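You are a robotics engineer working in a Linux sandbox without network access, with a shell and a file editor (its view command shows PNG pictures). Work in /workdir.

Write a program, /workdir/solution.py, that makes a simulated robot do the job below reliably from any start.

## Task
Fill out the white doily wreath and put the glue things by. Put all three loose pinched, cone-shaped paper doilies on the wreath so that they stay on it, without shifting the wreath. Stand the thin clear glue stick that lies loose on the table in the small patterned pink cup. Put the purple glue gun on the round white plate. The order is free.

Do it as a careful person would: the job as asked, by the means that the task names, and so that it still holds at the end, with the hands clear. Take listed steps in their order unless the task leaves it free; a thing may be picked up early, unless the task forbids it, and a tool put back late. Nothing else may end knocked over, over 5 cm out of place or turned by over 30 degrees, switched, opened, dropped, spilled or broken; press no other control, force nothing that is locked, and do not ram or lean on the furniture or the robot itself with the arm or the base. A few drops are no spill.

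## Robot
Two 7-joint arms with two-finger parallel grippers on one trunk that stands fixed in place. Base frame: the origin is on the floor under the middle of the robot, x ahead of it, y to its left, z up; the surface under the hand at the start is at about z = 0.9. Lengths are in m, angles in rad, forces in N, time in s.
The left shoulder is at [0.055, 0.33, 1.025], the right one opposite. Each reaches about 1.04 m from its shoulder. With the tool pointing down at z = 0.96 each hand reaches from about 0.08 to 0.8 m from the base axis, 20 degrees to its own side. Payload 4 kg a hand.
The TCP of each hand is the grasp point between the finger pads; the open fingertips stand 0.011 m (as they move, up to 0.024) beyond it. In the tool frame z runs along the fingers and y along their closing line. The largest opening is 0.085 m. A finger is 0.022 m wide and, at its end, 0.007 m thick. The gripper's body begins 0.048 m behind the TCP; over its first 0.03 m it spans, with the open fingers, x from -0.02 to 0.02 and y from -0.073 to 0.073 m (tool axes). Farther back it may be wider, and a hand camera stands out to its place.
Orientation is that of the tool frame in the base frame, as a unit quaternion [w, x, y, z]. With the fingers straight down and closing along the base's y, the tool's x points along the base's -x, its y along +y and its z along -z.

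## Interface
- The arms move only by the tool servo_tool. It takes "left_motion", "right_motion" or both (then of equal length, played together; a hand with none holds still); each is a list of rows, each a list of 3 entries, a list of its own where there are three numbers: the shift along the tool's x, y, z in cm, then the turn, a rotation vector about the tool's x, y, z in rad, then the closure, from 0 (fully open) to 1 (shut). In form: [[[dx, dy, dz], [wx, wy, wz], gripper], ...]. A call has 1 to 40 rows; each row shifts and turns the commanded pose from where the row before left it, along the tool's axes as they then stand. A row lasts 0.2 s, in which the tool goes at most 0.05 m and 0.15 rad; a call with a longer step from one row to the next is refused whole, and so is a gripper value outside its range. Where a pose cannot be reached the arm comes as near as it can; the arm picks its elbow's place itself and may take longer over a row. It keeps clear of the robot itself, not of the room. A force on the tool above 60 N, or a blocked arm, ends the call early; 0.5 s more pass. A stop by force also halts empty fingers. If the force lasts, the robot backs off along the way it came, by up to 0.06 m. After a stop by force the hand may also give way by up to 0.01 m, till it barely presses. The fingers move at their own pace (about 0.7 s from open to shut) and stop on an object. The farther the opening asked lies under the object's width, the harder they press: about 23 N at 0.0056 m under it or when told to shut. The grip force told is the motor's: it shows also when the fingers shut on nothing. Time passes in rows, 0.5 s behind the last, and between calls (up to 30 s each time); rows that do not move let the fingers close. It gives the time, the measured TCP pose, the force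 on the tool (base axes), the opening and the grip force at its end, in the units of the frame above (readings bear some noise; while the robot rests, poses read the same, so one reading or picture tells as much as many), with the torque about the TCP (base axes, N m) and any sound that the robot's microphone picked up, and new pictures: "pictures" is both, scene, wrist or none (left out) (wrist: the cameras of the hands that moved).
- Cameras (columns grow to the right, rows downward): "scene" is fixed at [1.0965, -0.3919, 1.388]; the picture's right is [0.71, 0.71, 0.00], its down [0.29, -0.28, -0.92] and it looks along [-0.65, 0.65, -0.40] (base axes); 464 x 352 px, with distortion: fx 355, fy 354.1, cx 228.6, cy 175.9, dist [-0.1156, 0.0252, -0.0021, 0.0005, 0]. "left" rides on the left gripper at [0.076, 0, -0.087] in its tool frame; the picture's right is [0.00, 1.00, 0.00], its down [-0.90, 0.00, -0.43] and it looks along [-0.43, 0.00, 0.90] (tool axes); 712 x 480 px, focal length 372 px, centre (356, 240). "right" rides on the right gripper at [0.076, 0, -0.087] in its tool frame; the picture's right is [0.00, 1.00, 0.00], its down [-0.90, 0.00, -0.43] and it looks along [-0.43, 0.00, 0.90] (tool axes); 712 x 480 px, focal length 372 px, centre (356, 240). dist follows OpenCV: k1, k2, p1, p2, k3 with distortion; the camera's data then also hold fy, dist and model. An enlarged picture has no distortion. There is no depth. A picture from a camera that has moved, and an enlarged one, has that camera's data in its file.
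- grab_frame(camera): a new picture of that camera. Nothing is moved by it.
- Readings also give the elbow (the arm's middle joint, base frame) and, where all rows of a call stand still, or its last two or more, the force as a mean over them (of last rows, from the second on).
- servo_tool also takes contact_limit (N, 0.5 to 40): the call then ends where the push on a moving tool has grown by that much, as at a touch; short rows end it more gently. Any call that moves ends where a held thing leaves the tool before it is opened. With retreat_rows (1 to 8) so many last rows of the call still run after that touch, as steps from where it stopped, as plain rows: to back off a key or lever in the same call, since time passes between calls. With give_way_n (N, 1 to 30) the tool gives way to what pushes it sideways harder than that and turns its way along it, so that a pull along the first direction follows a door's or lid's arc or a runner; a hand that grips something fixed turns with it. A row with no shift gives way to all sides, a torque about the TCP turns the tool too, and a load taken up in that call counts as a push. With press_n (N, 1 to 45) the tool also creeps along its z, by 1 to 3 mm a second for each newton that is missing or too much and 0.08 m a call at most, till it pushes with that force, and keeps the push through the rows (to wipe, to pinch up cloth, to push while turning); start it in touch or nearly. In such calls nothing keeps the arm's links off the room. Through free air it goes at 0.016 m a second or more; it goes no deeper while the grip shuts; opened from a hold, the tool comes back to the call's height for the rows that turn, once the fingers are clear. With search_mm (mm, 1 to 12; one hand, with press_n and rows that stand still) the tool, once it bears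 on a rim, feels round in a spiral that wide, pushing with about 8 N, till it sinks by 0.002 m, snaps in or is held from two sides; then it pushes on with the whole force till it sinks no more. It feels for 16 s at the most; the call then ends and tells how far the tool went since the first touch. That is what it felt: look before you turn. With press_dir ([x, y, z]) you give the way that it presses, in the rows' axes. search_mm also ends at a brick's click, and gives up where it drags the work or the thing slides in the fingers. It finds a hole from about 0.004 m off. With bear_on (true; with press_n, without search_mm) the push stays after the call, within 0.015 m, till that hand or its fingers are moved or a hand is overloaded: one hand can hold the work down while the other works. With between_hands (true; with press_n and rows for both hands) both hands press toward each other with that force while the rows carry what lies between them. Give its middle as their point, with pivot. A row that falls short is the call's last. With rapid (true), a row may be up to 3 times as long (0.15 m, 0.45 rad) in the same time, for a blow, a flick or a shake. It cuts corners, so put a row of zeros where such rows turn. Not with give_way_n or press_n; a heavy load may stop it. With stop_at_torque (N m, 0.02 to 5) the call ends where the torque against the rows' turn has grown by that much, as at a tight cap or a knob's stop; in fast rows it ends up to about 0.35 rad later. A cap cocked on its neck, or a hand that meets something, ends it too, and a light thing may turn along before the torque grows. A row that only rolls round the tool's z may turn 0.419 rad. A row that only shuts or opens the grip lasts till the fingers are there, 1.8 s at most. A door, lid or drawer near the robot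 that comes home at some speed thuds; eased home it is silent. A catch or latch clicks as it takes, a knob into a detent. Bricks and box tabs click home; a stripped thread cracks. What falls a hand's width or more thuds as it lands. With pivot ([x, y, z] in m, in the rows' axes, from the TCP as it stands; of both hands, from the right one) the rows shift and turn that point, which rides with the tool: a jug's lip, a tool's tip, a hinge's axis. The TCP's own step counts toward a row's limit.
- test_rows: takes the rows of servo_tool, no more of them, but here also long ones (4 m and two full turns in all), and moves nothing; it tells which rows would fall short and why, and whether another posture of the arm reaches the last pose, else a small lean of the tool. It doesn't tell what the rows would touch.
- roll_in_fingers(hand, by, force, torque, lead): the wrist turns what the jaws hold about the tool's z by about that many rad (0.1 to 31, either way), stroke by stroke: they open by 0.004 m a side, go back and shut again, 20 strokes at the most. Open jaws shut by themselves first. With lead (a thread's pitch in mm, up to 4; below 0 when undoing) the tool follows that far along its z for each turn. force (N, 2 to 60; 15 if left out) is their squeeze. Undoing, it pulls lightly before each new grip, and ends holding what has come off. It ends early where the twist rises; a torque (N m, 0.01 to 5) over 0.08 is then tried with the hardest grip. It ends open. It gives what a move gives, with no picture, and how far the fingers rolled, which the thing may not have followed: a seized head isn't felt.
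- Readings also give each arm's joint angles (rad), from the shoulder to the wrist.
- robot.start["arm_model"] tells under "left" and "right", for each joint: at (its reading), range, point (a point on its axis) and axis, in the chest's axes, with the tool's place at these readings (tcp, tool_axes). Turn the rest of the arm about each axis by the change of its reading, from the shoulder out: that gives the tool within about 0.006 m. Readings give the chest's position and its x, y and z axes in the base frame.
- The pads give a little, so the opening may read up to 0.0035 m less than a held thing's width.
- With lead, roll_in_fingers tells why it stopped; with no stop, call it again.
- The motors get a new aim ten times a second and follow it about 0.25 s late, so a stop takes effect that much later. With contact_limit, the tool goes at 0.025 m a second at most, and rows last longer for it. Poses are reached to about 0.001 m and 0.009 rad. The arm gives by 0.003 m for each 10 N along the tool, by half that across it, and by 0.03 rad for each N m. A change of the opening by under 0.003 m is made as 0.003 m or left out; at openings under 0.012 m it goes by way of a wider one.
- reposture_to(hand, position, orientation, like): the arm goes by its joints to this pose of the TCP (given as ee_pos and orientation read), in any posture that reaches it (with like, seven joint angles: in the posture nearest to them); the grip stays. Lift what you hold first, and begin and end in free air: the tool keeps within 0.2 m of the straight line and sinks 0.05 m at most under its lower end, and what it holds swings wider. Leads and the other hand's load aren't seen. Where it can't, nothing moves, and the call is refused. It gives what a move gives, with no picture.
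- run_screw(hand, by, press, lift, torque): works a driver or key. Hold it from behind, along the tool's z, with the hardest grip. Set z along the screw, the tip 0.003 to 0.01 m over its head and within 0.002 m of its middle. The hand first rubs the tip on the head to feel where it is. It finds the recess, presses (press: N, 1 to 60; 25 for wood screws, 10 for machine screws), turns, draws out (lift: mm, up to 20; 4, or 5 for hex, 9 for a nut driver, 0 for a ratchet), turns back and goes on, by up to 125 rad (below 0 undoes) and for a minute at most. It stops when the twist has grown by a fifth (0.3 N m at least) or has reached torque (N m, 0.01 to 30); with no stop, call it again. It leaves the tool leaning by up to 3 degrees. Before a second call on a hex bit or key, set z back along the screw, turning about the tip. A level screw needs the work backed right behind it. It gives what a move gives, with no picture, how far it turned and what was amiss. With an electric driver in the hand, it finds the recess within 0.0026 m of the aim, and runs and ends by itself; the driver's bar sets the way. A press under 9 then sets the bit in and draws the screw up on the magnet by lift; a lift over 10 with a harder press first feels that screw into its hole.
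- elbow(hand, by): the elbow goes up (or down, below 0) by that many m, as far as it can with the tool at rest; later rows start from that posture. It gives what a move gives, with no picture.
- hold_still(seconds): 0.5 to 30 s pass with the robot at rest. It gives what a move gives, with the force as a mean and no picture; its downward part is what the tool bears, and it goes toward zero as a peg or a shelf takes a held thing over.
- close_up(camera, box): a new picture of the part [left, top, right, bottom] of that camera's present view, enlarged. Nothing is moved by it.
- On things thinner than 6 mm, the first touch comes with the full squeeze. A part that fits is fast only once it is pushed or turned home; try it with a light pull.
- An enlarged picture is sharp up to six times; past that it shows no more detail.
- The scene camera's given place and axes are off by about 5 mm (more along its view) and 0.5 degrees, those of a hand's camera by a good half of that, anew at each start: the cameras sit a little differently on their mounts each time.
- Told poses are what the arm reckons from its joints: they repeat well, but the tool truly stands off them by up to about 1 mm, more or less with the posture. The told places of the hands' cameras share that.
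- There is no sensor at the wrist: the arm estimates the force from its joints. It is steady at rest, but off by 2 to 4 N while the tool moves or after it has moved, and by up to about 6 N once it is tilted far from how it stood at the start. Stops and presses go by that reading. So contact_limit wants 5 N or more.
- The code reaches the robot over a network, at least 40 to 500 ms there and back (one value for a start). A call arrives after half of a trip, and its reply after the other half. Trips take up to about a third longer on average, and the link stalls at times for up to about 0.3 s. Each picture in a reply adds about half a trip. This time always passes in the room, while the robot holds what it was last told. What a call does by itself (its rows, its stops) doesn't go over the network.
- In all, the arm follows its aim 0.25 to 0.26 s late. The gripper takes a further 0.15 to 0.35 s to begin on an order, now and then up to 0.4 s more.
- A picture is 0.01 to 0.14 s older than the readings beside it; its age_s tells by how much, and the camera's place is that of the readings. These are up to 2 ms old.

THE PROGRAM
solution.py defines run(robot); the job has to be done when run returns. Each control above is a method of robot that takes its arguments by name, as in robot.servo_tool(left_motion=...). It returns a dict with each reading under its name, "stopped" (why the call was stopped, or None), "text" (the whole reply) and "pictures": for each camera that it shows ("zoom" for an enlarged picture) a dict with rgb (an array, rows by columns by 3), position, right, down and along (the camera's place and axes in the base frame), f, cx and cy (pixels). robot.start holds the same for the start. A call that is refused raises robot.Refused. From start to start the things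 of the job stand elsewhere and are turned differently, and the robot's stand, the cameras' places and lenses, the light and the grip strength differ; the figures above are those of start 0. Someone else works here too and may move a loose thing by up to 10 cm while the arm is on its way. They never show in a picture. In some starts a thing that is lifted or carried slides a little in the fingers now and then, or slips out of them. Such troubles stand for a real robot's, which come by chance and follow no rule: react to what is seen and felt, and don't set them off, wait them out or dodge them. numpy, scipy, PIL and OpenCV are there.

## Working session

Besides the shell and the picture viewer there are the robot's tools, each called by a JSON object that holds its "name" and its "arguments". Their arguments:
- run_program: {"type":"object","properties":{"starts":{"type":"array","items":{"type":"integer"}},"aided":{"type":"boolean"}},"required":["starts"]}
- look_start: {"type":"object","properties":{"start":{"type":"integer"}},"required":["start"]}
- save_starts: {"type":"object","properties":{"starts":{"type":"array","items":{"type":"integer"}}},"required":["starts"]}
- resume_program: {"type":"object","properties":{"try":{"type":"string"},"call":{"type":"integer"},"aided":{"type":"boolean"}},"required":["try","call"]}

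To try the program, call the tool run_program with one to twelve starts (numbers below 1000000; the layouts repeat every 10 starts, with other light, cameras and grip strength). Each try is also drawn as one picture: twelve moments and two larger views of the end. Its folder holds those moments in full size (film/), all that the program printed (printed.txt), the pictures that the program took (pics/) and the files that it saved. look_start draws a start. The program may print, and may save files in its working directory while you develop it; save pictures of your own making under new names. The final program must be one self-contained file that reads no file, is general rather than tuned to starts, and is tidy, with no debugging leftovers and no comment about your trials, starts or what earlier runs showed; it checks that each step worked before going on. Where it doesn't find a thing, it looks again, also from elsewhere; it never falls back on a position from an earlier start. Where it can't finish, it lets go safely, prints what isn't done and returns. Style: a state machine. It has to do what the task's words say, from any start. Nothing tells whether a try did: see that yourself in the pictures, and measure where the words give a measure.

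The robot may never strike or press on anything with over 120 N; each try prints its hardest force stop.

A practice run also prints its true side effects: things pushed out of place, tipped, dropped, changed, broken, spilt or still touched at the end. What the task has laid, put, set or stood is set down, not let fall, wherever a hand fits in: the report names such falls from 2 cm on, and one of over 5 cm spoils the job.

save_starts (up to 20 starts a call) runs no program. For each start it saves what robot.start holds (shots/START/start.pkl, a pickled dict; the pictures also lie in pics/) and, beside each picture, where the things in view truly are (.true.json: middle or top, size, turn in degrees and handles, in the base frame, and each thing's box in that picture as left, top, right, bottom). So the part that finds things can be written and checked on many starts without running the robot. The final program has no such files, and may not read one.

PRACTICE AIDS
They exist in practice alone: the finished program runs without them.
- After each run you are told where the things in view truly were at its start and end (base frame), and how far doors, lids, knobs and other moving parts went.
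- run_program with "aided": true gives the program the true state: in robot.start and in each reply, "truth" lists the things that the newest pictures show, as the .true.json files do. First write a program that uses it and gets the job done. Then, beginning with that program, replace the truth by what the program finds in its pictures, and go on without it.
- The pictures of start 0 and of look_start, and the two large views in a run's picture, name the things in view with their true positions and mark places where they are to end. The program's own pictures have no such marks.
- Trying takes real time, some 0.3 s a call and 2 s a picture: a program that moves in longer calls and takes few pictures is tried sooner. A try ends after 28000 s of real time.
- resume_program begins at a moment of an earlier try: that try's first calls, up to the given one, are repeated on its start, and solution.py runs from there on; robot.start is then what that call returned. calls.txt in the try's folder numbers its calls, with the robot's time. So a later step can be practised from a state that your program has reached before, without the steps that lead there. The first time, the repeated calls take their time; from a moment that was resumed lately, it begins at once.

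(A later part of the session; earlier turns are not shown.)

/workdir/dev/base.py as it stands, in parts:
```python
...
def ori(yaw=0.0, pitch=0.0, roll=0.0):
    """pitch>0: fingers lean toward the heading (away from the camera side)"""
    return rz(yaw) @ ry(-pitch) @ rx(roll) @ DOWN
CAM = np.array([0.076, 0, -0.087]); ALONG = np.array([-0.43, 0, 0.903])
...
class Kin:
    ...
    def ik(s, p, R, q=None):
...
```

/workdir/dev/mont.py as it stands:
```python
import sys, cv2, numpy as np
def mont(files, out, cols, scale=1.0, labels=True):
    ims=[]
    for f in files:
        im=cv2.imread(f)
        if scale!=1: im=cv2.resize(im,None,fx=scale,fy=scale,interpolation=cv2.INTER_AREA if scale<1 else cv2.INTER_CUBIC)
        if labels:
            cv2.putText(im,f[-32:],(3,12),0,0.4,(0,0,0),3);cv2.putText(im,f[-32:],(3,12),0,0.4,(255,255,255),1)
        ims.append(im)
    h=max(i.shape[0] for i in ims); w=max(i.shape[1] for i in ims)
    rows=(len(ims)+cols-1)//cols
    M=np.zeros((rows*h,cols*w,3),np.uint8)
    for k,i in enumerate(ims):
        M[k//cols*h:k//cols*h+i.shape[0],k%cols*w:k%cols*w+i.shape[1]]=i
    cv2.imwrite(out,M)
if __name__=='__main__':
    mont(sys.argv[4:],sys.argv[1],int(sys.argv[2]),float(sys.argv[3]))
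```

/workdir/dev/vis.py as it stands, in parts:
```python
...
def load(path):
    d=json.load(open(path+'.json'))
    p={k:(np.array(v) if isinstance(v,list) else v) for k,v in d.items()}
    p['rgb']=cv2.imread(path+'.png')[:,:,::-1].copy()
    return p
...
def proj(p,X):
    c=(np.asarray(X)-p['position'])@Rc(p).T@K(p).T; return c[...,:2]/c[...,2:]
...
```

{"name": "run_program", "arguments": {"starts": [0], "aided": true}}

```text
start 0: the program ran to its end; ended at 97 s after 47 calls; force stops 0; side effects: none; picture: runs/005_start0/film.png
truly, at the start (base frame, m): pinched doily middle [0.583, 0.048, 0.919], its own corners [[0.555, 0.024, 0.962], [0.558, 0.092, 0.921], [0.569, 0.102, 0.906], [0.548, 0.022, 0.954]], 33% lying open; doily wreath middle [0.593, 0.341, 0.958], turned 0.0 degrees; pinched doily middle [0.55, -0.055, 0.922], its own corners [[0.516, -0.006, 0.932], [0.534, -0.1, 0.942], [0.534, -0.108, 0.929], [0.52, -0.009, 0.942]], 24% lying open; pinched doily middle [0.708, 0.048, 0.917], its own corners [[0.737, 0.021, 0.951], [0.667, 0.015, 0.906], [0.656, 0.026, 0.913], [0.749, 0.02, 0.942]], 32% lying open; glue stick middle [0.194, 0.126, 0.903], turned 100.0 degrees; candle cup top [0.162, 0.011, 0.904], turned 5.0 degrees; hot glue gun middle [0.228, 0.328, 0.92], turned -40.0 degrees; side plate middle [0.38, 0.06, 0.91], turned 0.0 degrees; glue stick in the gun middle [0.225, 0.33, 0.969], slid to 0.0 (shut 0.0, open 0.036); small cup middle [0.162, 0.011, 0.935], turned 5.0 degrees; bare foam ring middle [0.3, -0.24, 0.913], turned 0.0 degrees
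truly, at the end (base frame, m): pinched doily middle [0.446, 0.342, 1.006], its own corners [[0.416, 0.313, 1.044], [0.417, 0.383, 1.003], [0.43, 0.394, 0.989], [0.409, 0.312, 1.034]], 32% lying open; doily wreath middle [0.593, 0.341, 0.958], turned 0.0 degrees; pinched doily middle [0.509, 0.212, 1.0], its own corners [[0.473, 0.257, 1.018], [0.502, 0.165, 1.022], [0.5, 0.158, 1.009], [0.479, 0.254, 1.027]], 27% lying open; pinched doily middle [0.54, 0.464, 1.01], its own corners [[0.57, 0.438, 1.044], [0.5, 0.43, 0.998], [0.488, 0.442, 1.003], [0.579, 0.435, 1.035]], 32% lying open; glue stick middle [0.194, 0.126, 0.903], turned 100.0 degrees; candle cup top [0.162, 0.011, 0.904], turned 5.0 degrees; hot glue gun middle [0.228, 0.328, 0.92], turned -40.0 degrees; side plate middle [0.38, 0.06, 0.91], turned 0.0 degrees; spare ribbon middle [0.355, -0.43, 0.9], its own corners [[0.534, -0.454, 0.9], [0.535, -0.416, 0.9], [0.176, -0.406, 0.9], [0.175, -0.444, 0.9]], 100% lying open; glue drip tile middle [0.335, -0.53, 0.903], turned 0.0 degrees; coral ribbon spool middle [0.205, -0.535, 0.913], turned 30.0 degrees; jar of pearl beads middle [0.41, -0.65, 0.935], turned 0.0 degrees; turquoise ribbon spool middle [0.205, -0.65, 0.921], turned 30.0 degrees; bare foam ring middle [0.3, -0.24, 0.913], turned 0.0 degrees; wooden craft stick middle [0.49, -0.5, 0.901], turned -2.0 degrees; wooden craft stick middle [0.49, -0.527, 0.901], turned 0.0 degrees
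truly, parts that move: glue stick in the gun slides from 0 (shut) to 36 (open) mm: 0 at the start, 0 to 0 on the way, 0 at the end; glue gun trigger slides from 0 (shut) to 8 (open) mm: -0 at the start, -0 to -0 on the way, -0 at the end
 [0.502, 0.165, 1.022], [0.5, 0.158, 1.009], [0.479, 0.254, 1.027]], 'lies_open': 0.27}
    {'centre': [0.54, 0.464, 1.01], 'corners': [[0.547, 0.496, 1.004], [0.487, 0.467, 1.042], [0.521, 0.42, 0.995], [0.58, 0.429, 1.023]], 'top_z': 1.074, 'own_corners': [[0.57, 0.438, 1.044], [0.5, 0.43, 0.998], [0.488, 0.442, 1.003], [0.579, 0.435, 1.035]], 'lies_open': 0.32}
left t 86.7 at [0.5376 0.5138 1.1576] err [-0.0003 -0.0002 -0.0001] rot 0.005 q [-1.011, 0.569, -0.731, 0.977, -0.133, 1.632, 1.574] F [1.0, -0.1, -0.5] w 0.0336
    {'centre': [0.446, 0.342, 1.006], 'corners': [[0.463, 0.409, 1.001], [0.407, 0.371, 0.99], [0.409, 0.312, 1.034], [0.473, 0.327, 1.001]], 'top_z': 1.069, 'own_corners': [[0.416, 0.313, 1.044], [0.417, 0.383, 1.003], [0.43, 0.394, 0.989], [0.409, 0.312, 1.034]], 'lies_open': 0.32}
    {'centre': [0.509, 0.212, 1.0], 'corners': [[0.464, 0.26, 0.999], [0.463, 0.183, 0.991], [0.494, 0.155, 0.997], [0.531, 0.22, 0.983]], 'top_z': 1.05, 'own_corners': [[0.473, 0.257, 1.018], [0.502, 0.165, 1.022], [0.5, 0.158, 1.009], [0.479, 0.254, 1.027]], 'lies_open': 0.27}
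    {'centre': [0.54, 0.464, 1.01], 'corners': [[0.547, 0.496, 1.004], [0.487, 0.467, 1.042], [0.521, 0.42, 0.995], [0.58, 0.429, 1.023]], 'top_z': 1.074, 'own_corners': [[0.57, 0.438, 1.044], [0.5, 0.43, 0.998], [0.488, 0.442, 1.003], [0.579, 0.435, 1.035]], 'lies_open': 0.32}
    {'centre': [0.593, 0.341, 0.958], 'size': [0.398, 0.406, 0.117], 'yaw': 0.0, 'tilt': 0, 'foot_top_z': [0.9, 1.017]}
left t 90.3 at [0.564  0.3421 1.2599] err [-0.0003  0.0011  0.0008] rot 0.005 q [-0.325, 0.202, -0.403, 1.052, 0.103, 1.463, -0.045] F [-1.3, -0.4, -1.3] w 0.0851
    {'centre': [0.446, 0.342, 1.006], 'corners': [[0.463, 0.409, 1.001], [0.407, 0.371, 0.99], [0.409, 0.312, 1.034], [0.473, 0.327, 1.001]], 'top_z': 1.069, 'own_corners': [[0.416, 0.313, 1.044], [0.417, 0.383, 1.003], [0.43, 0.394, 0.989], [0.409, 0.312, 1.034]], 'lies_open': 0.32}
    {'centre': [0.509, 0.212, 1.0], 'corners': [[0.464, 0.26, 0.999], [0.463, 0.183, 0.991], [0.494, 0.155, 0.997], [0.531, 0.22, 0.983]], 'top_z': 1.05, 'own_corners': [[0.473, 0.257, 1.018], [0.502, 0.165, 1.022], [0.5, 0.158, 1.009], [0.479, 0.254, 1.027]], 'lies_open': 0.27}
    {'centre': [0.54, 0.464, 1.01], 'corners': [[0.547, 0.496, 1.004], [0.487, 0.467, 1.042], [0.521, 0.42, 0.995], [0.58, 0.429, 1.023]], 'top_z': 1.074, 'own_corners': [[0.57, 0.438, 1.044], [0.5, 0.43, 0.998], [0.488, 0.442, 1.003], [0.579, 0.435, 1.035]], 'lies_open': 0.32}
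```

```bash
cd /workdir; R=$(ls -d runs/* | tail -1); cut -c1-260 $R/printed.txt | sed -e "s/'corners.*'top_z'/top/" ; ls $R/pics/*.png | xargs -n1 basename | tr '\n' ' '
```

```text
like [-0.6513 -0.2236  0.      1.4245 -0.1596  1.7286  0.6092] 9.297314262912693e-06
reposture 6.0 [0.3001, -0.4502, 1.2496] [-0.609, -0.222, 0.028, 1.424, -0.152, 1.73, 0.6] None
like [ 0.4606 -0.0532  0.      1.5107  0.1965  1.2936 -0.4771] 7.088811981192933e-06
reposture 13.3 [0.4503, 0.2002, 1.1999] [0.281, -0.051, -0.164, 1.508, 0.182, 1.288, -0.466] None
left t 16.1 at [0.5795 0.0257 1.0407] err [-0.0015 -0.0001 -0.0008] rot 0.007 q [0.522, 0.712, -0.145, 0.853, 0.201, 1.539, -1.211] F [-0.8, 0.0, 0.1] w 0.0381
left t 19.0 at [0.5885 0.0299 0.9733] err [ 0.0005 -0.0001  0.0013] rot 0.006 q [0.51, 0.738, -0.133, 1.018, 0.206, 1.344, -1.236] F [0.1, -0.1, 0.9] w 0.0381
left grip 1.0 w 0.0016 f 22.8 F [-0.1, 1.4, 1.1] None
    {'centre': [0.577, 0.051, 0.921], top: 0.981, 'own_corners': [[0.56, 0.016, 0.963], [0.546, 0.09, 0.93], [0.554, 0.105, 0.91], [0.546, 0.019, 0.952]]
    {'centre': [0.55, -0.055, 0.922], top: 0.972, 'own_corners': [[0.516, -0.006, 0.932], [0.534, -0.1, 0.942], [0.534, -0.108, 0.929], [0.52, -0.009
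    {'centre': [0.708, 0.048, 0.917], top: 0.981, 'own_corners': [[0.737, 0.021, 0.951], [0.667, 0.015, 0.906], [0.656, 0.026, 0.913], [0.749, 0.02, 0.9
left t 25.1 at [0.5885 0.0297 1.1012] err [ 0.0005 -0.0003 -0.0008] rot 0.005 q [0.532, 0.756, -0.115, 0.571, 0.187, 1.772, -1.159] F [1.2, 0.8, 0.0] w 0.0016
    {'centre': [0.577, 0.051, 1.049], top: 1.11, 'own_corners': [[0.56, 0.016, 1.093], [0.544, 0.09, 1.055], [0.552, 0.103, 1.034], [0.547, 0.019, 1.082]
    {'centre': [0.55, -0.055, 0.922], top: 0.972, 'own_corners': [[0.516, -0.006, 0.932], [0.534, -0.1, 0.942], [0.534, -0.108, 0.929], [0.52, -0.009
    {'centre': [0.708, 0.048, 0.917], top: 0.981, 'own_corners': [[0.737, 0.021, 0.951], [0.667, 0.015, 0.906], [0.656, 0.026, 0.913], [0.749, 0.02, 0.9
left t 29.4 at [0.4624 0.3161 1.1025] err [-0.0006  0.0001  0.0005] rot 0.003 q [0.014, 0.147, -0.08, 1.524, 0.08, 1.379, -0.693] F [-1.3, -1.1, 1.8] w 0.0016
left t 31.4 at [0.4629 0.3163 1.0612] err [-0.0001  0.0003 -0.0008] rot 0.006 q [0.016, 0.159, -0.08, 1.642, 0.087, 1.241, -0.703] F [0.2, -0.2, 1.5] w 0.0016
    {'centre': [0.452, 0.338, 1.011], top: 1.071, 'own_corners': [[0.435, 0.302, 1.053], [0.419, 0.376, 1.02], [0.427, 0.391, 1.0], [0.421, 0.306, 1.042]]
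    {'centre': [0.55, -0.055, 0.922], top: 0.972, 'own_corners': [[0.516, -0.006, 0.932], [0.534, -0.1, 0.942], [0.534, -0.108, 0.929], [0.52, -0.009
    {'centre': [0.708, 0.048, 0.917], top: 0.981, 'own_corners': [[0.737, 0.021, 0.951], [0.667, 0.015, 0.906], [0.656, 0.026, 0.913], [0.749, 0.02, 0.9
left grip 0.6 w 0.0346 f 0.0 F [0.2, -0.2, 1.5] None
    {'centre': [0.448, 0.34, 1.006], top: 1.07, 'own_corners': [[0.418, 0.307, 1.042], [0.417, 0.381, 1.006], [0.43, 0.393, 0.991], [0.411, 0.307, 1.03
    {'centre': [0.55, -0.055, 0.922], top: 0.972, 'own_corners': [[0.516, -0.006, 0.932], [0.534, -0.1, 0.942], [0.534, -0.108, 0.929], [0.52, -0.009
    {'centre': [0.708, 0.048, 0.917], top: 0.981, 'own_corners': [[0.737, 0.021, 0.951], [0.667, 0.015, 0.906], [0.656, 0.026, 0.913], [0.749, 0.02, 0.9
left t 37.3 at [0.456  0.3106 1.1716] err [ 0.0009 -0.0006  0.0001] rot 0.003 q [0.033, 0.136, -0.079, 1.316, 0.08, 1.6, -0.691] F [-1.8, -0.2, 1.1] w 0.0346
    {'centre': [0.446, 0.342, 1.006], top: 1.069, 'own_corners': [[0.416, 0.313, 1.044], [0.417, 0.383, 1.003], [0.43, 0.394, 0.989], [0.409, 0.312, 1.0
    {'centre': [0.55, -0.055, 0.922], top: 0.972, 'own_corners': [[0.516, -0.006, 0.932], [0.534, -0.1, 0.942], [0.534, -0.108, 0.929], [0.52, -0.009
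    {'centre': [0.708, 0.048, 0.917], top: 0.981, 'own_corners': [[0.737, 0.021, 0.951], [0.667, 0.015, 0.906], [0.656, 0.026, 0.913], [0.749, 0.02, 0.9
    {'centre': [0.593, 0.341, 0.958], 'size': [0.398, 0.406, 0.117], 'yaw': 0.0, 'tilt': 0, 'foot_top_z': [0.9, 1.017]}
left t 42.4 at [ 0.5197 -0.0774  1.0269] err [ 0.0008  0.0005 -0.0001] rot 0.006 q [0.721, 0.74, -0.438, 0.962, 0.67, 1.494, -0.009] F [-0.3, -0.9, 0.0] w 0.0384
left t 44.6 at [ 0.5418 -0.0658  0.9616] err [-0.0002  0.0002 -0.0004] rot 0.006 q [0.677, 0.785, -0.415, 1.089, 0.695, 1.328, -0.044] F [-1.0, -0.8, -0.6] w 0.0384
left grip 1.0 w 0.0016 f 22.7 F [-0.8, -0.9, -0.3] None
    {'centre': [0.446, 0.342, 1.006], top: 1.069, 'own_corners': [[0.416, 0.313, 1.044], [0.417, 0.383, 1.003], [0.43, 0.394, 0.989], [0.409, 0.312, 1.0
    {'centre': [0.544, -0.059, 0.923], top: 0.97, 'own_corners': [[0.518, -0.001, 0.937], [0.538, -0.109, 0.947], [0.536, -0.117, 0.934], [0.52, -0
    {'centre': [0.708, 0.048, 0.917], top: 0.981, 'own_corners': [[0.737, 0.021, 0.951], [0.667, 0.015, 0.906], [0.656, 0.026, 0.913], [0.749, 0.02, 0.9
left t 50.3 at [ 0.5418 -0.0653  1.0914] err [-0.0002  0.0007 -0.0006] rot 0.004 q [0.723, 0.744, -0.41, 0.735, 0.653, 1.656, 0.15] F [0.1, -0.6, 0.4] w 0.0016
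    {'centre': [0.446, 0.342, 1.006], top: 1.069, 'own_corners': [[0.416, 0.313, 1.044], [0.417, 0.383, 1.003], [0.43, 0.394, 0.989], [0.409, 0.312, 1.0
    {'centre': [0.542, -0.062, 1.05], top: 1.1, 'own_corners': [[0.505, -0.011, 1.061], [0.54, -0.109, 1.077], [0.542, -0.119, 1.065], [0.51, -0.01
    {'centre': [0.708, 0.048, 0.917], top: 0.981, 'own_corners': [[0.737, 0.021, 0.951], [0.667, 0.015, 0.906], [0.656, 0.026, 0.913], [0.749, 0.02, 0.9
left t 54.3 at [0.512  0.2196 1.0916] err [-0.0006  0.0002 -0.0004] rot 0.005 q [0.07, 0.213, -0.449, 1.564, 0.433, 1.194, 0.482] F [-1.9, 0.6, -0.5] w 0.0016
left t 56.2 at [0.5134 0.219  1.0523] err [ 0.0008 -0.0004  0.0003] rot 0.009 q [0.086, 0.236, -0.438, 1.669, 0.475, 1.073, 0.41] F [-2.9, 0.3, -0.9] w 0.0016
    {'centre': [0.446, 0.342, 1.006], top: 1.069, 'own_corners': [[0.416, 0.313, 1.044], [0.417, 0.383, 1.003], [0.43, 0.394, 0.989], [0.409, 0.312, 1.0
    {'centre': [0.514, 0.221, 1.011], top: 1.061, 'own_corners': [[0.474, 0.271, 1.021], [0.512, 0.175, 1.038], [0.516, 0.165, 1.027], [0.48, 0.269, 1.
    {'centre': [0.708, 0.048, 0.917], top: 0.981, 'own_corners': [[0.737, 0.021, 0.951], [0.667, 0.015, 0.906], [0.656, 0.026, 0.913], [0.749, 0.02, 0.9
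left grip 0.6 w 0.0336 f 0.0 F [-0.6, -1.9, -0.5] None
    {'centre': [0.446, 0.342, 1.006], top: 1.069, 'own_corners': [[0.416, 0.313, 1.044], [0.417, 0.383, 1.003], [0.43, 0.394, 0.989], [0.409, 0.312, 1.0
    {'centre': [0.509, 0.212, 1.0], top: 1.05, 'own_corners': [[0.473, 0.257, 1.018], [0.502, 0.165, 1.022], [0.5, 0.158, 1.009], [0.479, 0.254, 1.027]],
    {'centre': [0.708, 0.048, 0.917], top: 0.981, 'own_corners': [[0.737, 0.021, 0.951], [0.667, 0.015, 0.906], [0.656, 0.026, 0.913], [0.749, 0.02, 0.9
left t 62.1 at [0.486  0.2061 1.1557] err [-0.0002  0.0003 -0.0006] rot 0.005 q [0.117, 0.155, -0.461, 1.428, 0.407, 1.389, 0.499] F [-0.2, -0.8, 0.5] w 0.0336
    {'centre': [0.446, 0.342, 1.006], top: 1.069, 'own_corners': [[0.416, 0.313, 1.044], [0.417, 0.383, 1.003], [0.43, 0.394, 0.989], [0.409, 0.312, 1.0
    {'centre': [0.509, 0.212, 1.0], top: 1.05, 'own_corners': [[0.473, 0.257, 1.018], [0.502, 0.165, 1.022], [0.5, 0.158, 1.009], [0.479, 0.254, 1.027]],
    {'centre': [0.708, 0.048, 0.917], top: 0.981, 'own_corners': [[0.737, 0.021, 0.951], [0.667, 0.015, 0.906], [0.656, 0.026, 0.913], [0.749, 0.02, 0.9
    {'centre': [0.593, 0.341, 0.958], 'size': [0.398, 0.406, 0.117], 'yaw': 0.0, 'tilt': 0, 'foot_top_z': [0.9, 1.017]}
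left t 65.6 at [0.71   0.0912 1.0301] err [ 0.0005 -0.0003  0.0011] rot 0.005 q [-0.07, 0.77, -0.592, 1.007, 0.07, 1.056, 0.885] F [-0.2, 1.6, 0.5] w 0.0387
left t 67.6 at [0.7269 0.0614 0.968 ] err [-0.0001 -0.0006  0.    ] rot 0.005 q [-0.007, 0.864, -0.56, 1.019, 0.096, 0.941, 0.869] F [-0.4, 1.4, -2.0] w 0.0387
left grip 1.0 w 0.0016 f 22.8 F [-0.4, 1.0, -1.7] None
    {'centre': [0.446, 0.342, 1.006], top: 1.069, 'own_corners': [[0.416, 0.313, 1.044], [0.417, 0.383, 1.003], [0.43, 0.394, 0.989], [0.409, 0.312, 1.0
    {'centre': [0.509, 0.212, 1.0], top: 1.05, 'own_corners': [[0.473, 0.257, 1.018], [0.502, 0.165, 1.022], [0.5, 0.158, 1.009], [0.479, 0.254, 1.027]],
    {'centre': [0.712, 0.05, 0.918], top: 0.981, 'own_corners': [[0.742, 0.024, 0.954], [0.669, 0.02, 0.909], [0.657, 0.034, 0.913], [0.745, 0.016, 0.943
left t 73.4 at [0.726  0.0618 1.0974] err [-0.001  -0.0002 -0.0006] rot 0.005 q [0.063, 0.819, -0.552, 0.658, 0.087, 1.319, 0.834] F [0.4, 2.4, -1.4] w 0.0016
    {'centre': [0.446, 0.342, 1.006], top: 1.069, 'own_corners': [[0.416, 0.313, 1.044], [0.417, 0.383, 1.003], [0.43, 0.394, 0.989], [0.409, 0.312, 1.0
    {'centre': [0.509, 0.212, 1.0], top: 1.05, 'own_corners': [[0.473, 0.257, 1.018], [0.502, 0.165, 1.022], [0.5, 0.158, 1.009], [0.479, 0.254, 1.027]],
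    {'centre': [0.715, 0.05, 1.041], top: 1.11, 'own_corners': [[0.741, 0.024, 1.084], [0.679, 0.017, 1.017], [0.665, 0.029, 1.017], [0.745, 0.017, 1.07
left t 78.7 at [0.5571 0.4803 1.1001] err [-0.0008 -0.0001  0.0021] rot 0.004 q [-0.972, 0.569, -0.719, 1.169, -0.141, 1.428, 1.58] F [0.6, 2.4, -1.8] w 0.0016
left t 80.8 at [0.5585 0.4801 1.0579] err [ 0.0006 -0.0003 -0.0001] rot 0.006 q [-0.993, 0.593, -0.735, 1.281, -0.122, 1.304, 1.6] F [0.5, 1.1, -2.0] w 0.0016
    {'centre': [0.446, 0.342, 1.006], top: 1.069, 'own_corners': [[0.416, 0.313, 1.044], [0.417, 0.383, 1.003], [0.43, 0.394, 0.989], [0.409, 0.312, 1.0
    {'centre': [0.509, 0.212, 1.0], top: 1.05, 'own_corners': [[0.473, 0.257, 1.018], [0.502, 0.165, 1.022], [0.5, 0.158, 1.009], [0.479, 0.254, 1.027]],
    {'centre': [0.543, 0.465, 1.012], top: 1.07, 'own_corners': [[0.575, 0.443, 1.044], [0.505, 0.429, 1.01], [0.494, 0.44, 1.018], [0.579, 0.436, 1.033]]
left grip 0.6 w 0.0336 f 0.1 F [0.5, 1.0, -2.2] None
    {'centre': [0.446, 0.342, 1.006], top: 1.069, 'own_corners': [[0.416, 0.313, 1.044], [0.417, 0.383, 1.003], [0.43, 0.394, 0.989], [0.409, 0.312, 1.0
    {'centre': [0.509, 0.212, 1.0], top: 1.05, 'own_corners': [[0.473, 0.257, 1.018], [0.502, 0.165, 1.022], [0.5, 0.158, 1.009], [0.479, 0.254, 1.027]],
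    {'centre': [0.54, 0.464, 1.01], top: 1.074, 'own_corners': [[0.57, 0.438, 1.044], [0.5, 0.43, 0.998], [0.488, 0.442, 1.003], [0.579, 0.435, 1.035]], 
left t 86.7 at [0.5376 0.5138 1.1576] err [-0.0003 -0.0002 -0.0001] rot 0.005 q [-1.011, 0.569, -0.731, 0.977, -0.133, 1.632, 1.574] F [1.0, -0.1, -0.5] w 0.0336
    {'centre': [0.446, 0.342, 1.006], top: 1.069, 'own_corners': [[0.416, 0.313, 1.044], [0.417, 0.383, 1.003], [0.43, 0.394, 0.989], [0.409, 0.312, 1.0
    {'centre': [0.509, 0.212, 1.0], top: 1.05, 'own_corners': [[0.473, 0.257, 1.018], [0.502, 0.165, 1.022], [0.5, 0.158, 1.009], [0.479, 0.254, 1.027]],
    {'centre': [0.54, 0.464, 1.01], top: 1.074, 'own_corners': [[0.57, 0.438, 1.044], [0.5, 0.43, 0.998], [0.488, 0.442, 1.003], [0.579, 0.435, 1.035]], 
    {'centre': [0.593, 0.341, 0.958], 'size': [0.398, 0.406, 0.117], 'yaw': 0.0, 'tilt': 0, 'foot_top_z': [0.9, 1.017]}
left t 90.3 at [0.564  0.3421 1.2599] err [-0.0003  0.0011  0.0008] rot 0.005 q [-0.325, 0.202, -0.403, 1.052, 0.103, 1.463, -0.045] F [-1.3, -0.4, -1.3] w 0.0851
    {'centre': [0.446, 0.342, 1.006], top: 1.069, 'own_corners': [[0.416, 0.313, 1.044], [0.417, 0.383, 1.003], [0.43, 0.394, 0.989], [0.409, 0.312, 1.0
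    {'centre': [0.509, 0.212, 1.0], top: 1.05, 'own_corners': [[0.473, 0.257, 1.018], [0.502, 0.165, 1.022], [0.5, 0.158, 1.009], [0.479, 0.254, 1.027]],
    {'centre': [0.54, 0.464, 1.01], top: 1.074, 'own_corners': [[0.57, 0.438, 1.044], [0.5, 0.43, 0.998], [0.488, 0.442, 1.003], [0.579, 0.435, 1.035]], 
000_left.png 000_right.png 000_scene.png 005_left.png 006_left.png 008_zoom.png 009_left.png 010_zoom.png 011_left.png 013_zoom.png 014_left.png 015_left.png 017_zoom.png 018_left.png 019_zoom.png 020_left.png 022_zoom.png 023_left.png 025_left.png 026_zoom.png 027_left.png 028_zoom.png 030_left.png 031_zoom.png 032_left.png 034_left.png 035_zoom.png 036_left.png 037_zoom.png 038_left.png 040_zoom.png 041_left.png 042_left.png 044_zoom.png 045_left.png 046_zoom.png 047_left.png 049_zoom.png 050_left.png 052_left.png 053_zoom.png 054_left.png 055_zoom.png 057_left.png 058_zoom.png 059_left.png 063_zoom.png 
```

```bash
cd /workdir/runs/005_start0/pics; python3 ../../../dev/mont.py ../../../tmp/m.png 4 0.66 005_left.png 006_left.png 011_left.png 014_left.png 023_left.png 030_left.png 034_left.png 038_left.png 041_left.png 047_left.png 052_left.png 057_left.png 013_zoom.png 035_zoom.png 059_left.png 063_zoom.png
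```

```text
(no output)
```

View /workdir/tmp/m.png

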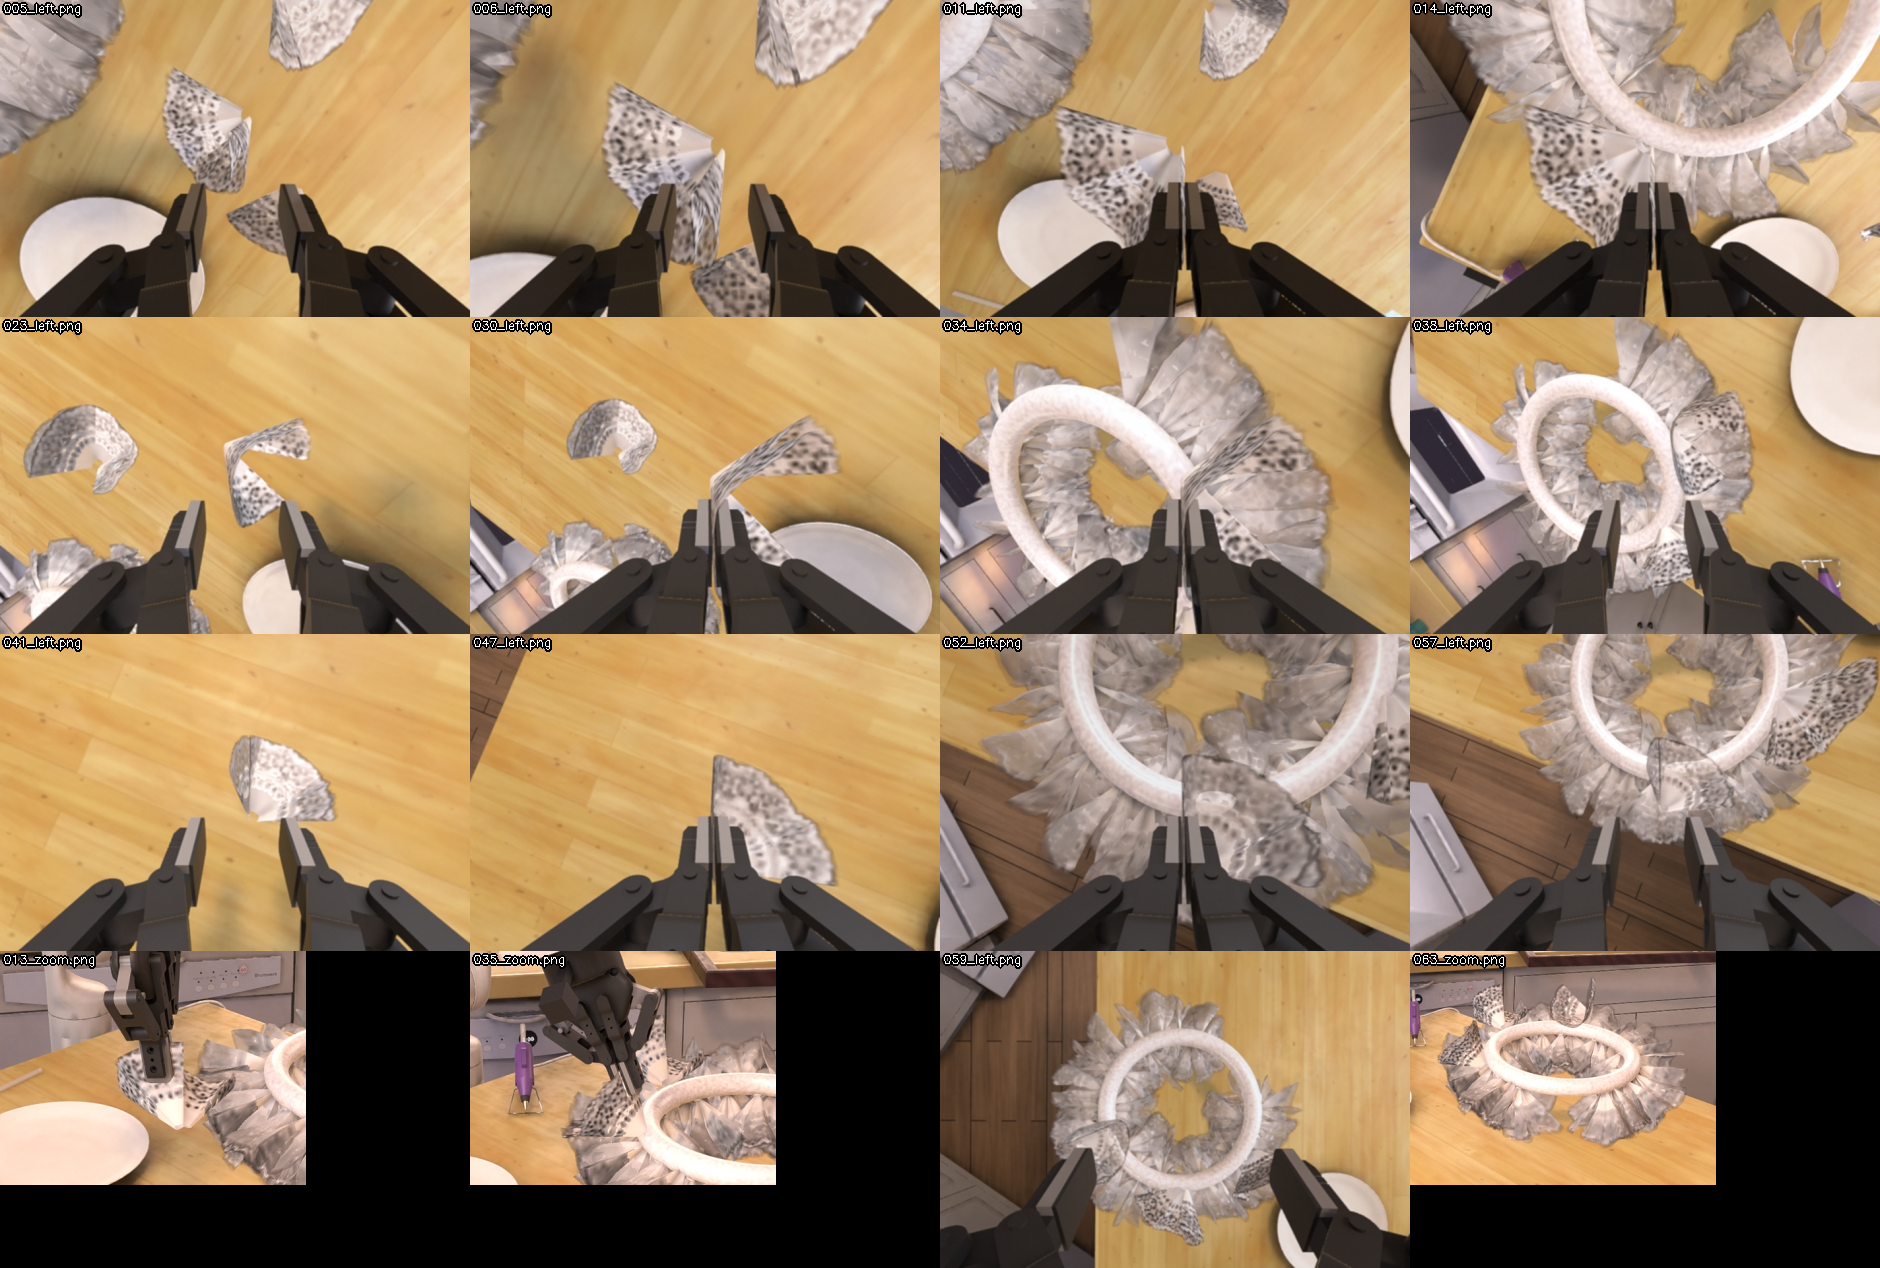

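```bash
cd /workdir; cat > dev/t.py <<'E'
exec(open('dev/vis.py').read())
p=load('runs/003_start0/pics/023_left')
e=np.array([np.cos(np.radians(-40)),np.sin(np.radians(-40)),0]); c=np.array([0.228,0.328,0])
s=np.arange(-0.09,0.08,0.00025); z=np.arange(1.01,0.89,-0.00025)
X=c+s[None,:,None]*e+z[:,None,None]*[0,0,1]
uv=proj(p,X).astype(np.float32); im=cv2.remap(p['rgb'][:,:,::-1],uv[...,0],uv[...,1],cv2.INTER_CUBIC)
for k in range(-9,8): cv2.line(im,(40*(k+9),0),(40*(k+9),480),(0,0,0),1); cv2.putText(im,str(k),(40*(k+9)+2,12),0,0.4,(0,0,255))
for k in range(12): cv2.line(im,(0,40*k),(680,40*k),(0,0,0),1); cv2.putText(im,str(101-k),(2,40*k-2),0,0.4,(0,0,255))
p=load('runs/003_start0/pics/022_left'); n=np.array([-e[1],e[0],0])
X=c+s[None,:,None]*e+(z[:,None,None]-0.95)*n+[0,0,0.95]
uv=proj(p,X).astype(np.float32); im2=cv2.remap(p['rgb'][:,:,::-1],uv[...,0],uv[...,1],cv2.INTER_CUBIC)
for k in range(-9,8): cv2.line(im2,(40*(k+9),0),(40*(k+9),480),(0,0,0),1)
for k in range(12): cv2.line(im2,(0,40*k),(680,40*k),(0,0,0),1)
cv2.imwrite('tmp/m.png',np.hstack([im,im2]))
E
python3 dev/t.py
```

```text
(no output)
```

View /workdir/tmp/m.png

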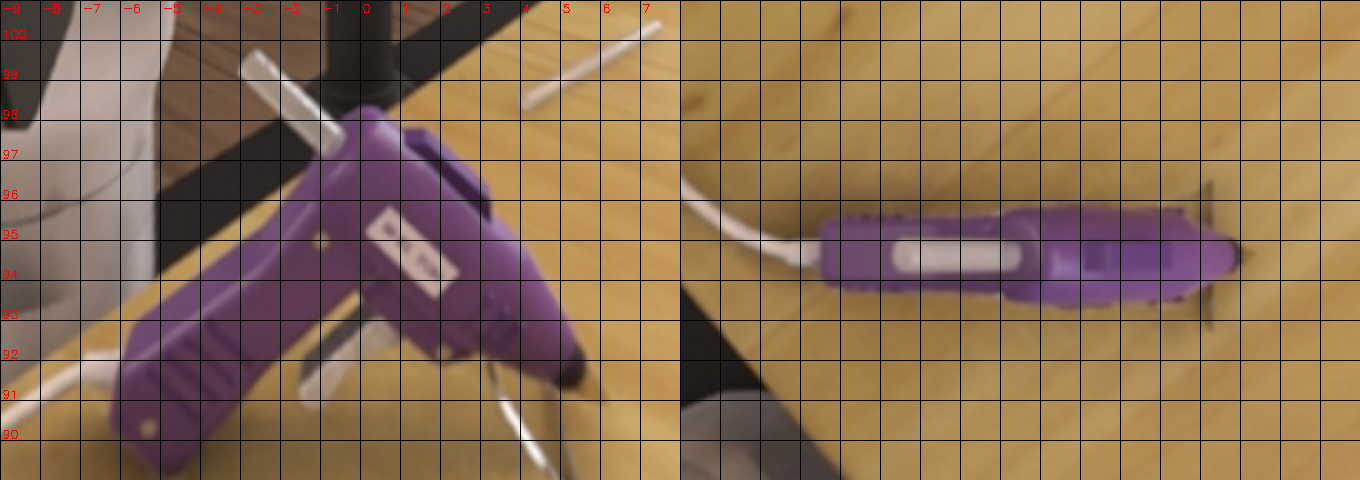

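```bash
cd /workdir; cat > dev/t.py <<'E'
exec(open('dev/base.py').read())
st=pickle.load(open('shots/0/start.pkl','rb'))
k=Kin(st,'left'); d=np.radians
def margin(p,R):
    q,e=k.ik(p,R)
    return -1 if e>0.002 else min((q-k.rng[:,0]).min(),(k.rng[:,1]-q).min())
print('u   ',list(range(-180,180,30)))
for P in [(0.194,0.126),(0.25,0.2),(0.3,0.2),(0.3,0.25),(0.35,0.28),(0.4,0.3),(0.25,0.05)]:
    out=[]
    for a in range(-180,180,30):
        u=np.array([np.cos(d(a)),np.sin(d(a)),0]); z=(u-[0,0,1])/2**.5; x=(u+[0,0,1])/2**.5
        R=np.c_[x,np.cross(z,x),z]; out.append(margin(np.r_[P,0.92]-0.037*u-0.02*u,R))
    print('pick',P,np.round(out,2))
for P in [(0.162,0.011),(0.166,-0.062),(0.312,0.089),(0.286,0.136),(0.15,0.1)]:
    out=[]
    for a in range(-180,180,30):
        u=np.array([np.cos(d(a)),np.sin(d(a)),0]); z=(-u-[0,0,1])/2**.5; x=(u-[0,0,1])/2**.5
        R=np.c_[x,np.cross(z,x),z]; out.append(min(margin(np.r_[P,1.0]+0.02*u,R),margin(np.r_[P,1.09]+0.02*u,R)))
    print('ins ',P,np.round(out,2))
def v(c,yaw,pitch):
    R=ori(d(yaw),d(pitch)); p=np.array(c)-R@CAM
    print(c,yaw,pitch,p,*k.ik(p,R))
v([0.38,0.17,1.33],180,0);v([0.34,0.17,1.33],180,-8);v([0.42,0.2,1.35],180,-25);v([0.6,0.2,1.35],180,-25);v([0.69,0.44,1.36],180,-25);v([0.8,0.1,1.2],180,-25);v([0.8,0.1,1.2],165,-35);v([0.2,0.33,1.17],180,-25);v([0.16,0.0,1.2],180,-25);v([0.16,0.0,1.2],110,-25);v([0.2,0.13,1.17],180,-25);v([0.2,0.13,1.17],130,-25)
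E
python3 dev/t.py
```

```text
u    [-180, -150, -120, -90, -60, -30, 0, 30, 60, 90, 120, 150]
pick (0.194, 0.126) [ 0.22  0.3   0.17 -1.   -1.   -1.    0.1   0.32  0.25  0.11 -1.    0.07]
pick (0.25, 0.2) [ 0.11  0.23  0.29  0.07 -1.   -1.   -1.    0.17  0.29  0.2   0.06 -1.  ]
pick (0.3, 0.2) [ 0.1   0.26  0.35  0.19 -1.   -1.   -1.    0.15  0.36  0.28  0.13 -1.  ]
pick (0.3, 0.25) [ 0.03  0.2   0.3   0.28 -1.   -1.   -1.   -1.    0.34  0.29  0.17 -1.  ]
pick (0.35, 0.28) [-1.    0.19  0.34  0.4   0.08 -1.   -1.   -1.    0.33  0.37  0.26  0.07]
pick (0.4, 0.3) [-1.    0.21  0.39  0.47  0.22 -1.   -1.   -1.    0.36  0.46  0.34  0.13]
pick (0.25, 0.05) [ 0.34  0.45  0.34 -1.   -1.   -1.    0.23  0.47  0.38  0.2  -1.    0.13]
ins  (0.162, 0.011) [ 0.5   0.25 -1.   -1.   -1.   -1.    0.21  0.47  0.23 -1.   -1.    0.17]
ins  (0.166, -0.062) [ 0.53  0.19 -1.   -1.   -1.   -1.    0.19  0.52  0.34  0.08  0.08  0.34]
ins  (0.312, 0.089) [ 0.21  0.51  0.24 -1.   -1.   -1.   -1.    0.21  0.49  0.24 -1.   -1.  ]
ins  (0.286, 0.136) [ 0.1   0.4   0.27  0.07 -1.   -1.   -1.    0.21  0.43  0.18 -1.   -1.  ]
ins  (0.15, 0.1) [ 0.3   0.28  0.12 -1.   -1.    0.07  0.21  0.37  0.14 -1.   -1.    0.03]
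[0.38, 0.17, 1.33] 180 0 [0.304 0.17  1.243] [ 0.5761 -0.0094  0.      1.2336 -0.      1.9173 -0.5762] 7.906533696866447e-05
[0.34, 0.17, 1.33] 180 -8 [0.2768 0.17   1.2333] [ 0.7389 -0.1487  0.      1.4004  0.0961  1.7854 -0.7136] 0.00014667119544986562
[0.42, 0.2, 1.35] 180 -25 [0.3879 0.2    1.239 ] [ 0.578  -0.1625  0.      1.4776  0.2345  1.4573 -0.561 ] 3.8166346614465496e-05
[0.6, 0.2, 1.35] 180 -25 [0.5679 0.2    1.239 ] [ 0.3289  0.2307  0.      1.0659  0.1382  1.4307 -0.3194] 2.3554519617441372e-05
[0.69, 0.44, 1.36] 180 -25 [0.6579 0.44   1.249 ] [-0.2339  0.4799  0.      0.6595 -0.0981  1.5762  0.2121] 4.087495018278986e-05
[0.8, 0.1, 1.2] 180 -25 [0.7679 0.1    1.089 ] [ 0.3773  0.8404  0.      0.525   0.1595  1.3695 -0.3769] 3.3727383450310455e-05
[0.8, 0.1, 1.2] 165 -35 [0.7881 0.1032 1.0851] [ 0.3121  0.6996  0.      0.8965  0.0357  0.9354 -0.0624] 1.4647821548363638e-05
[0.2, 0.33, 1.17] 180 -25 [0.1679 0.33   1.059 ] [ 3.0243 -0.7645  0.      2.3005  0.0481  2.012  -3.0243] 0.02718424683594017
[0.16, 0.0, 1.2] 180 -25 [0.1279 0.     1.089 ] [ 1.7555  0.073   0.      1.7382  0.4329  1.4299 -1.8389] 7.162011628869536e-06
[0.16, 0.0, 1.2] 110 -25 [0.149  0.0302 1.089 ] [ 1.3191 -0.3062  0.      2.0576  0.0502  0.9561 -0.1173] 9.88421628553282e-06
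[0.2, 0.13, 1.17] 180 -25 [0.1679 0.13   1.059 ] [ 1.6788 -0.2363  0.      2.1117  0.4462  1.3403 -1.7987] 1.9223048854932756e-06
[0.2, 0.13, 1.17] 130 -25 [0.1794 0.1546 1.059 ] [ 1.1163 -0.5752  0.      2.2683  0.1193  1.0266 -0.2836] 0.00011526119100338517
```

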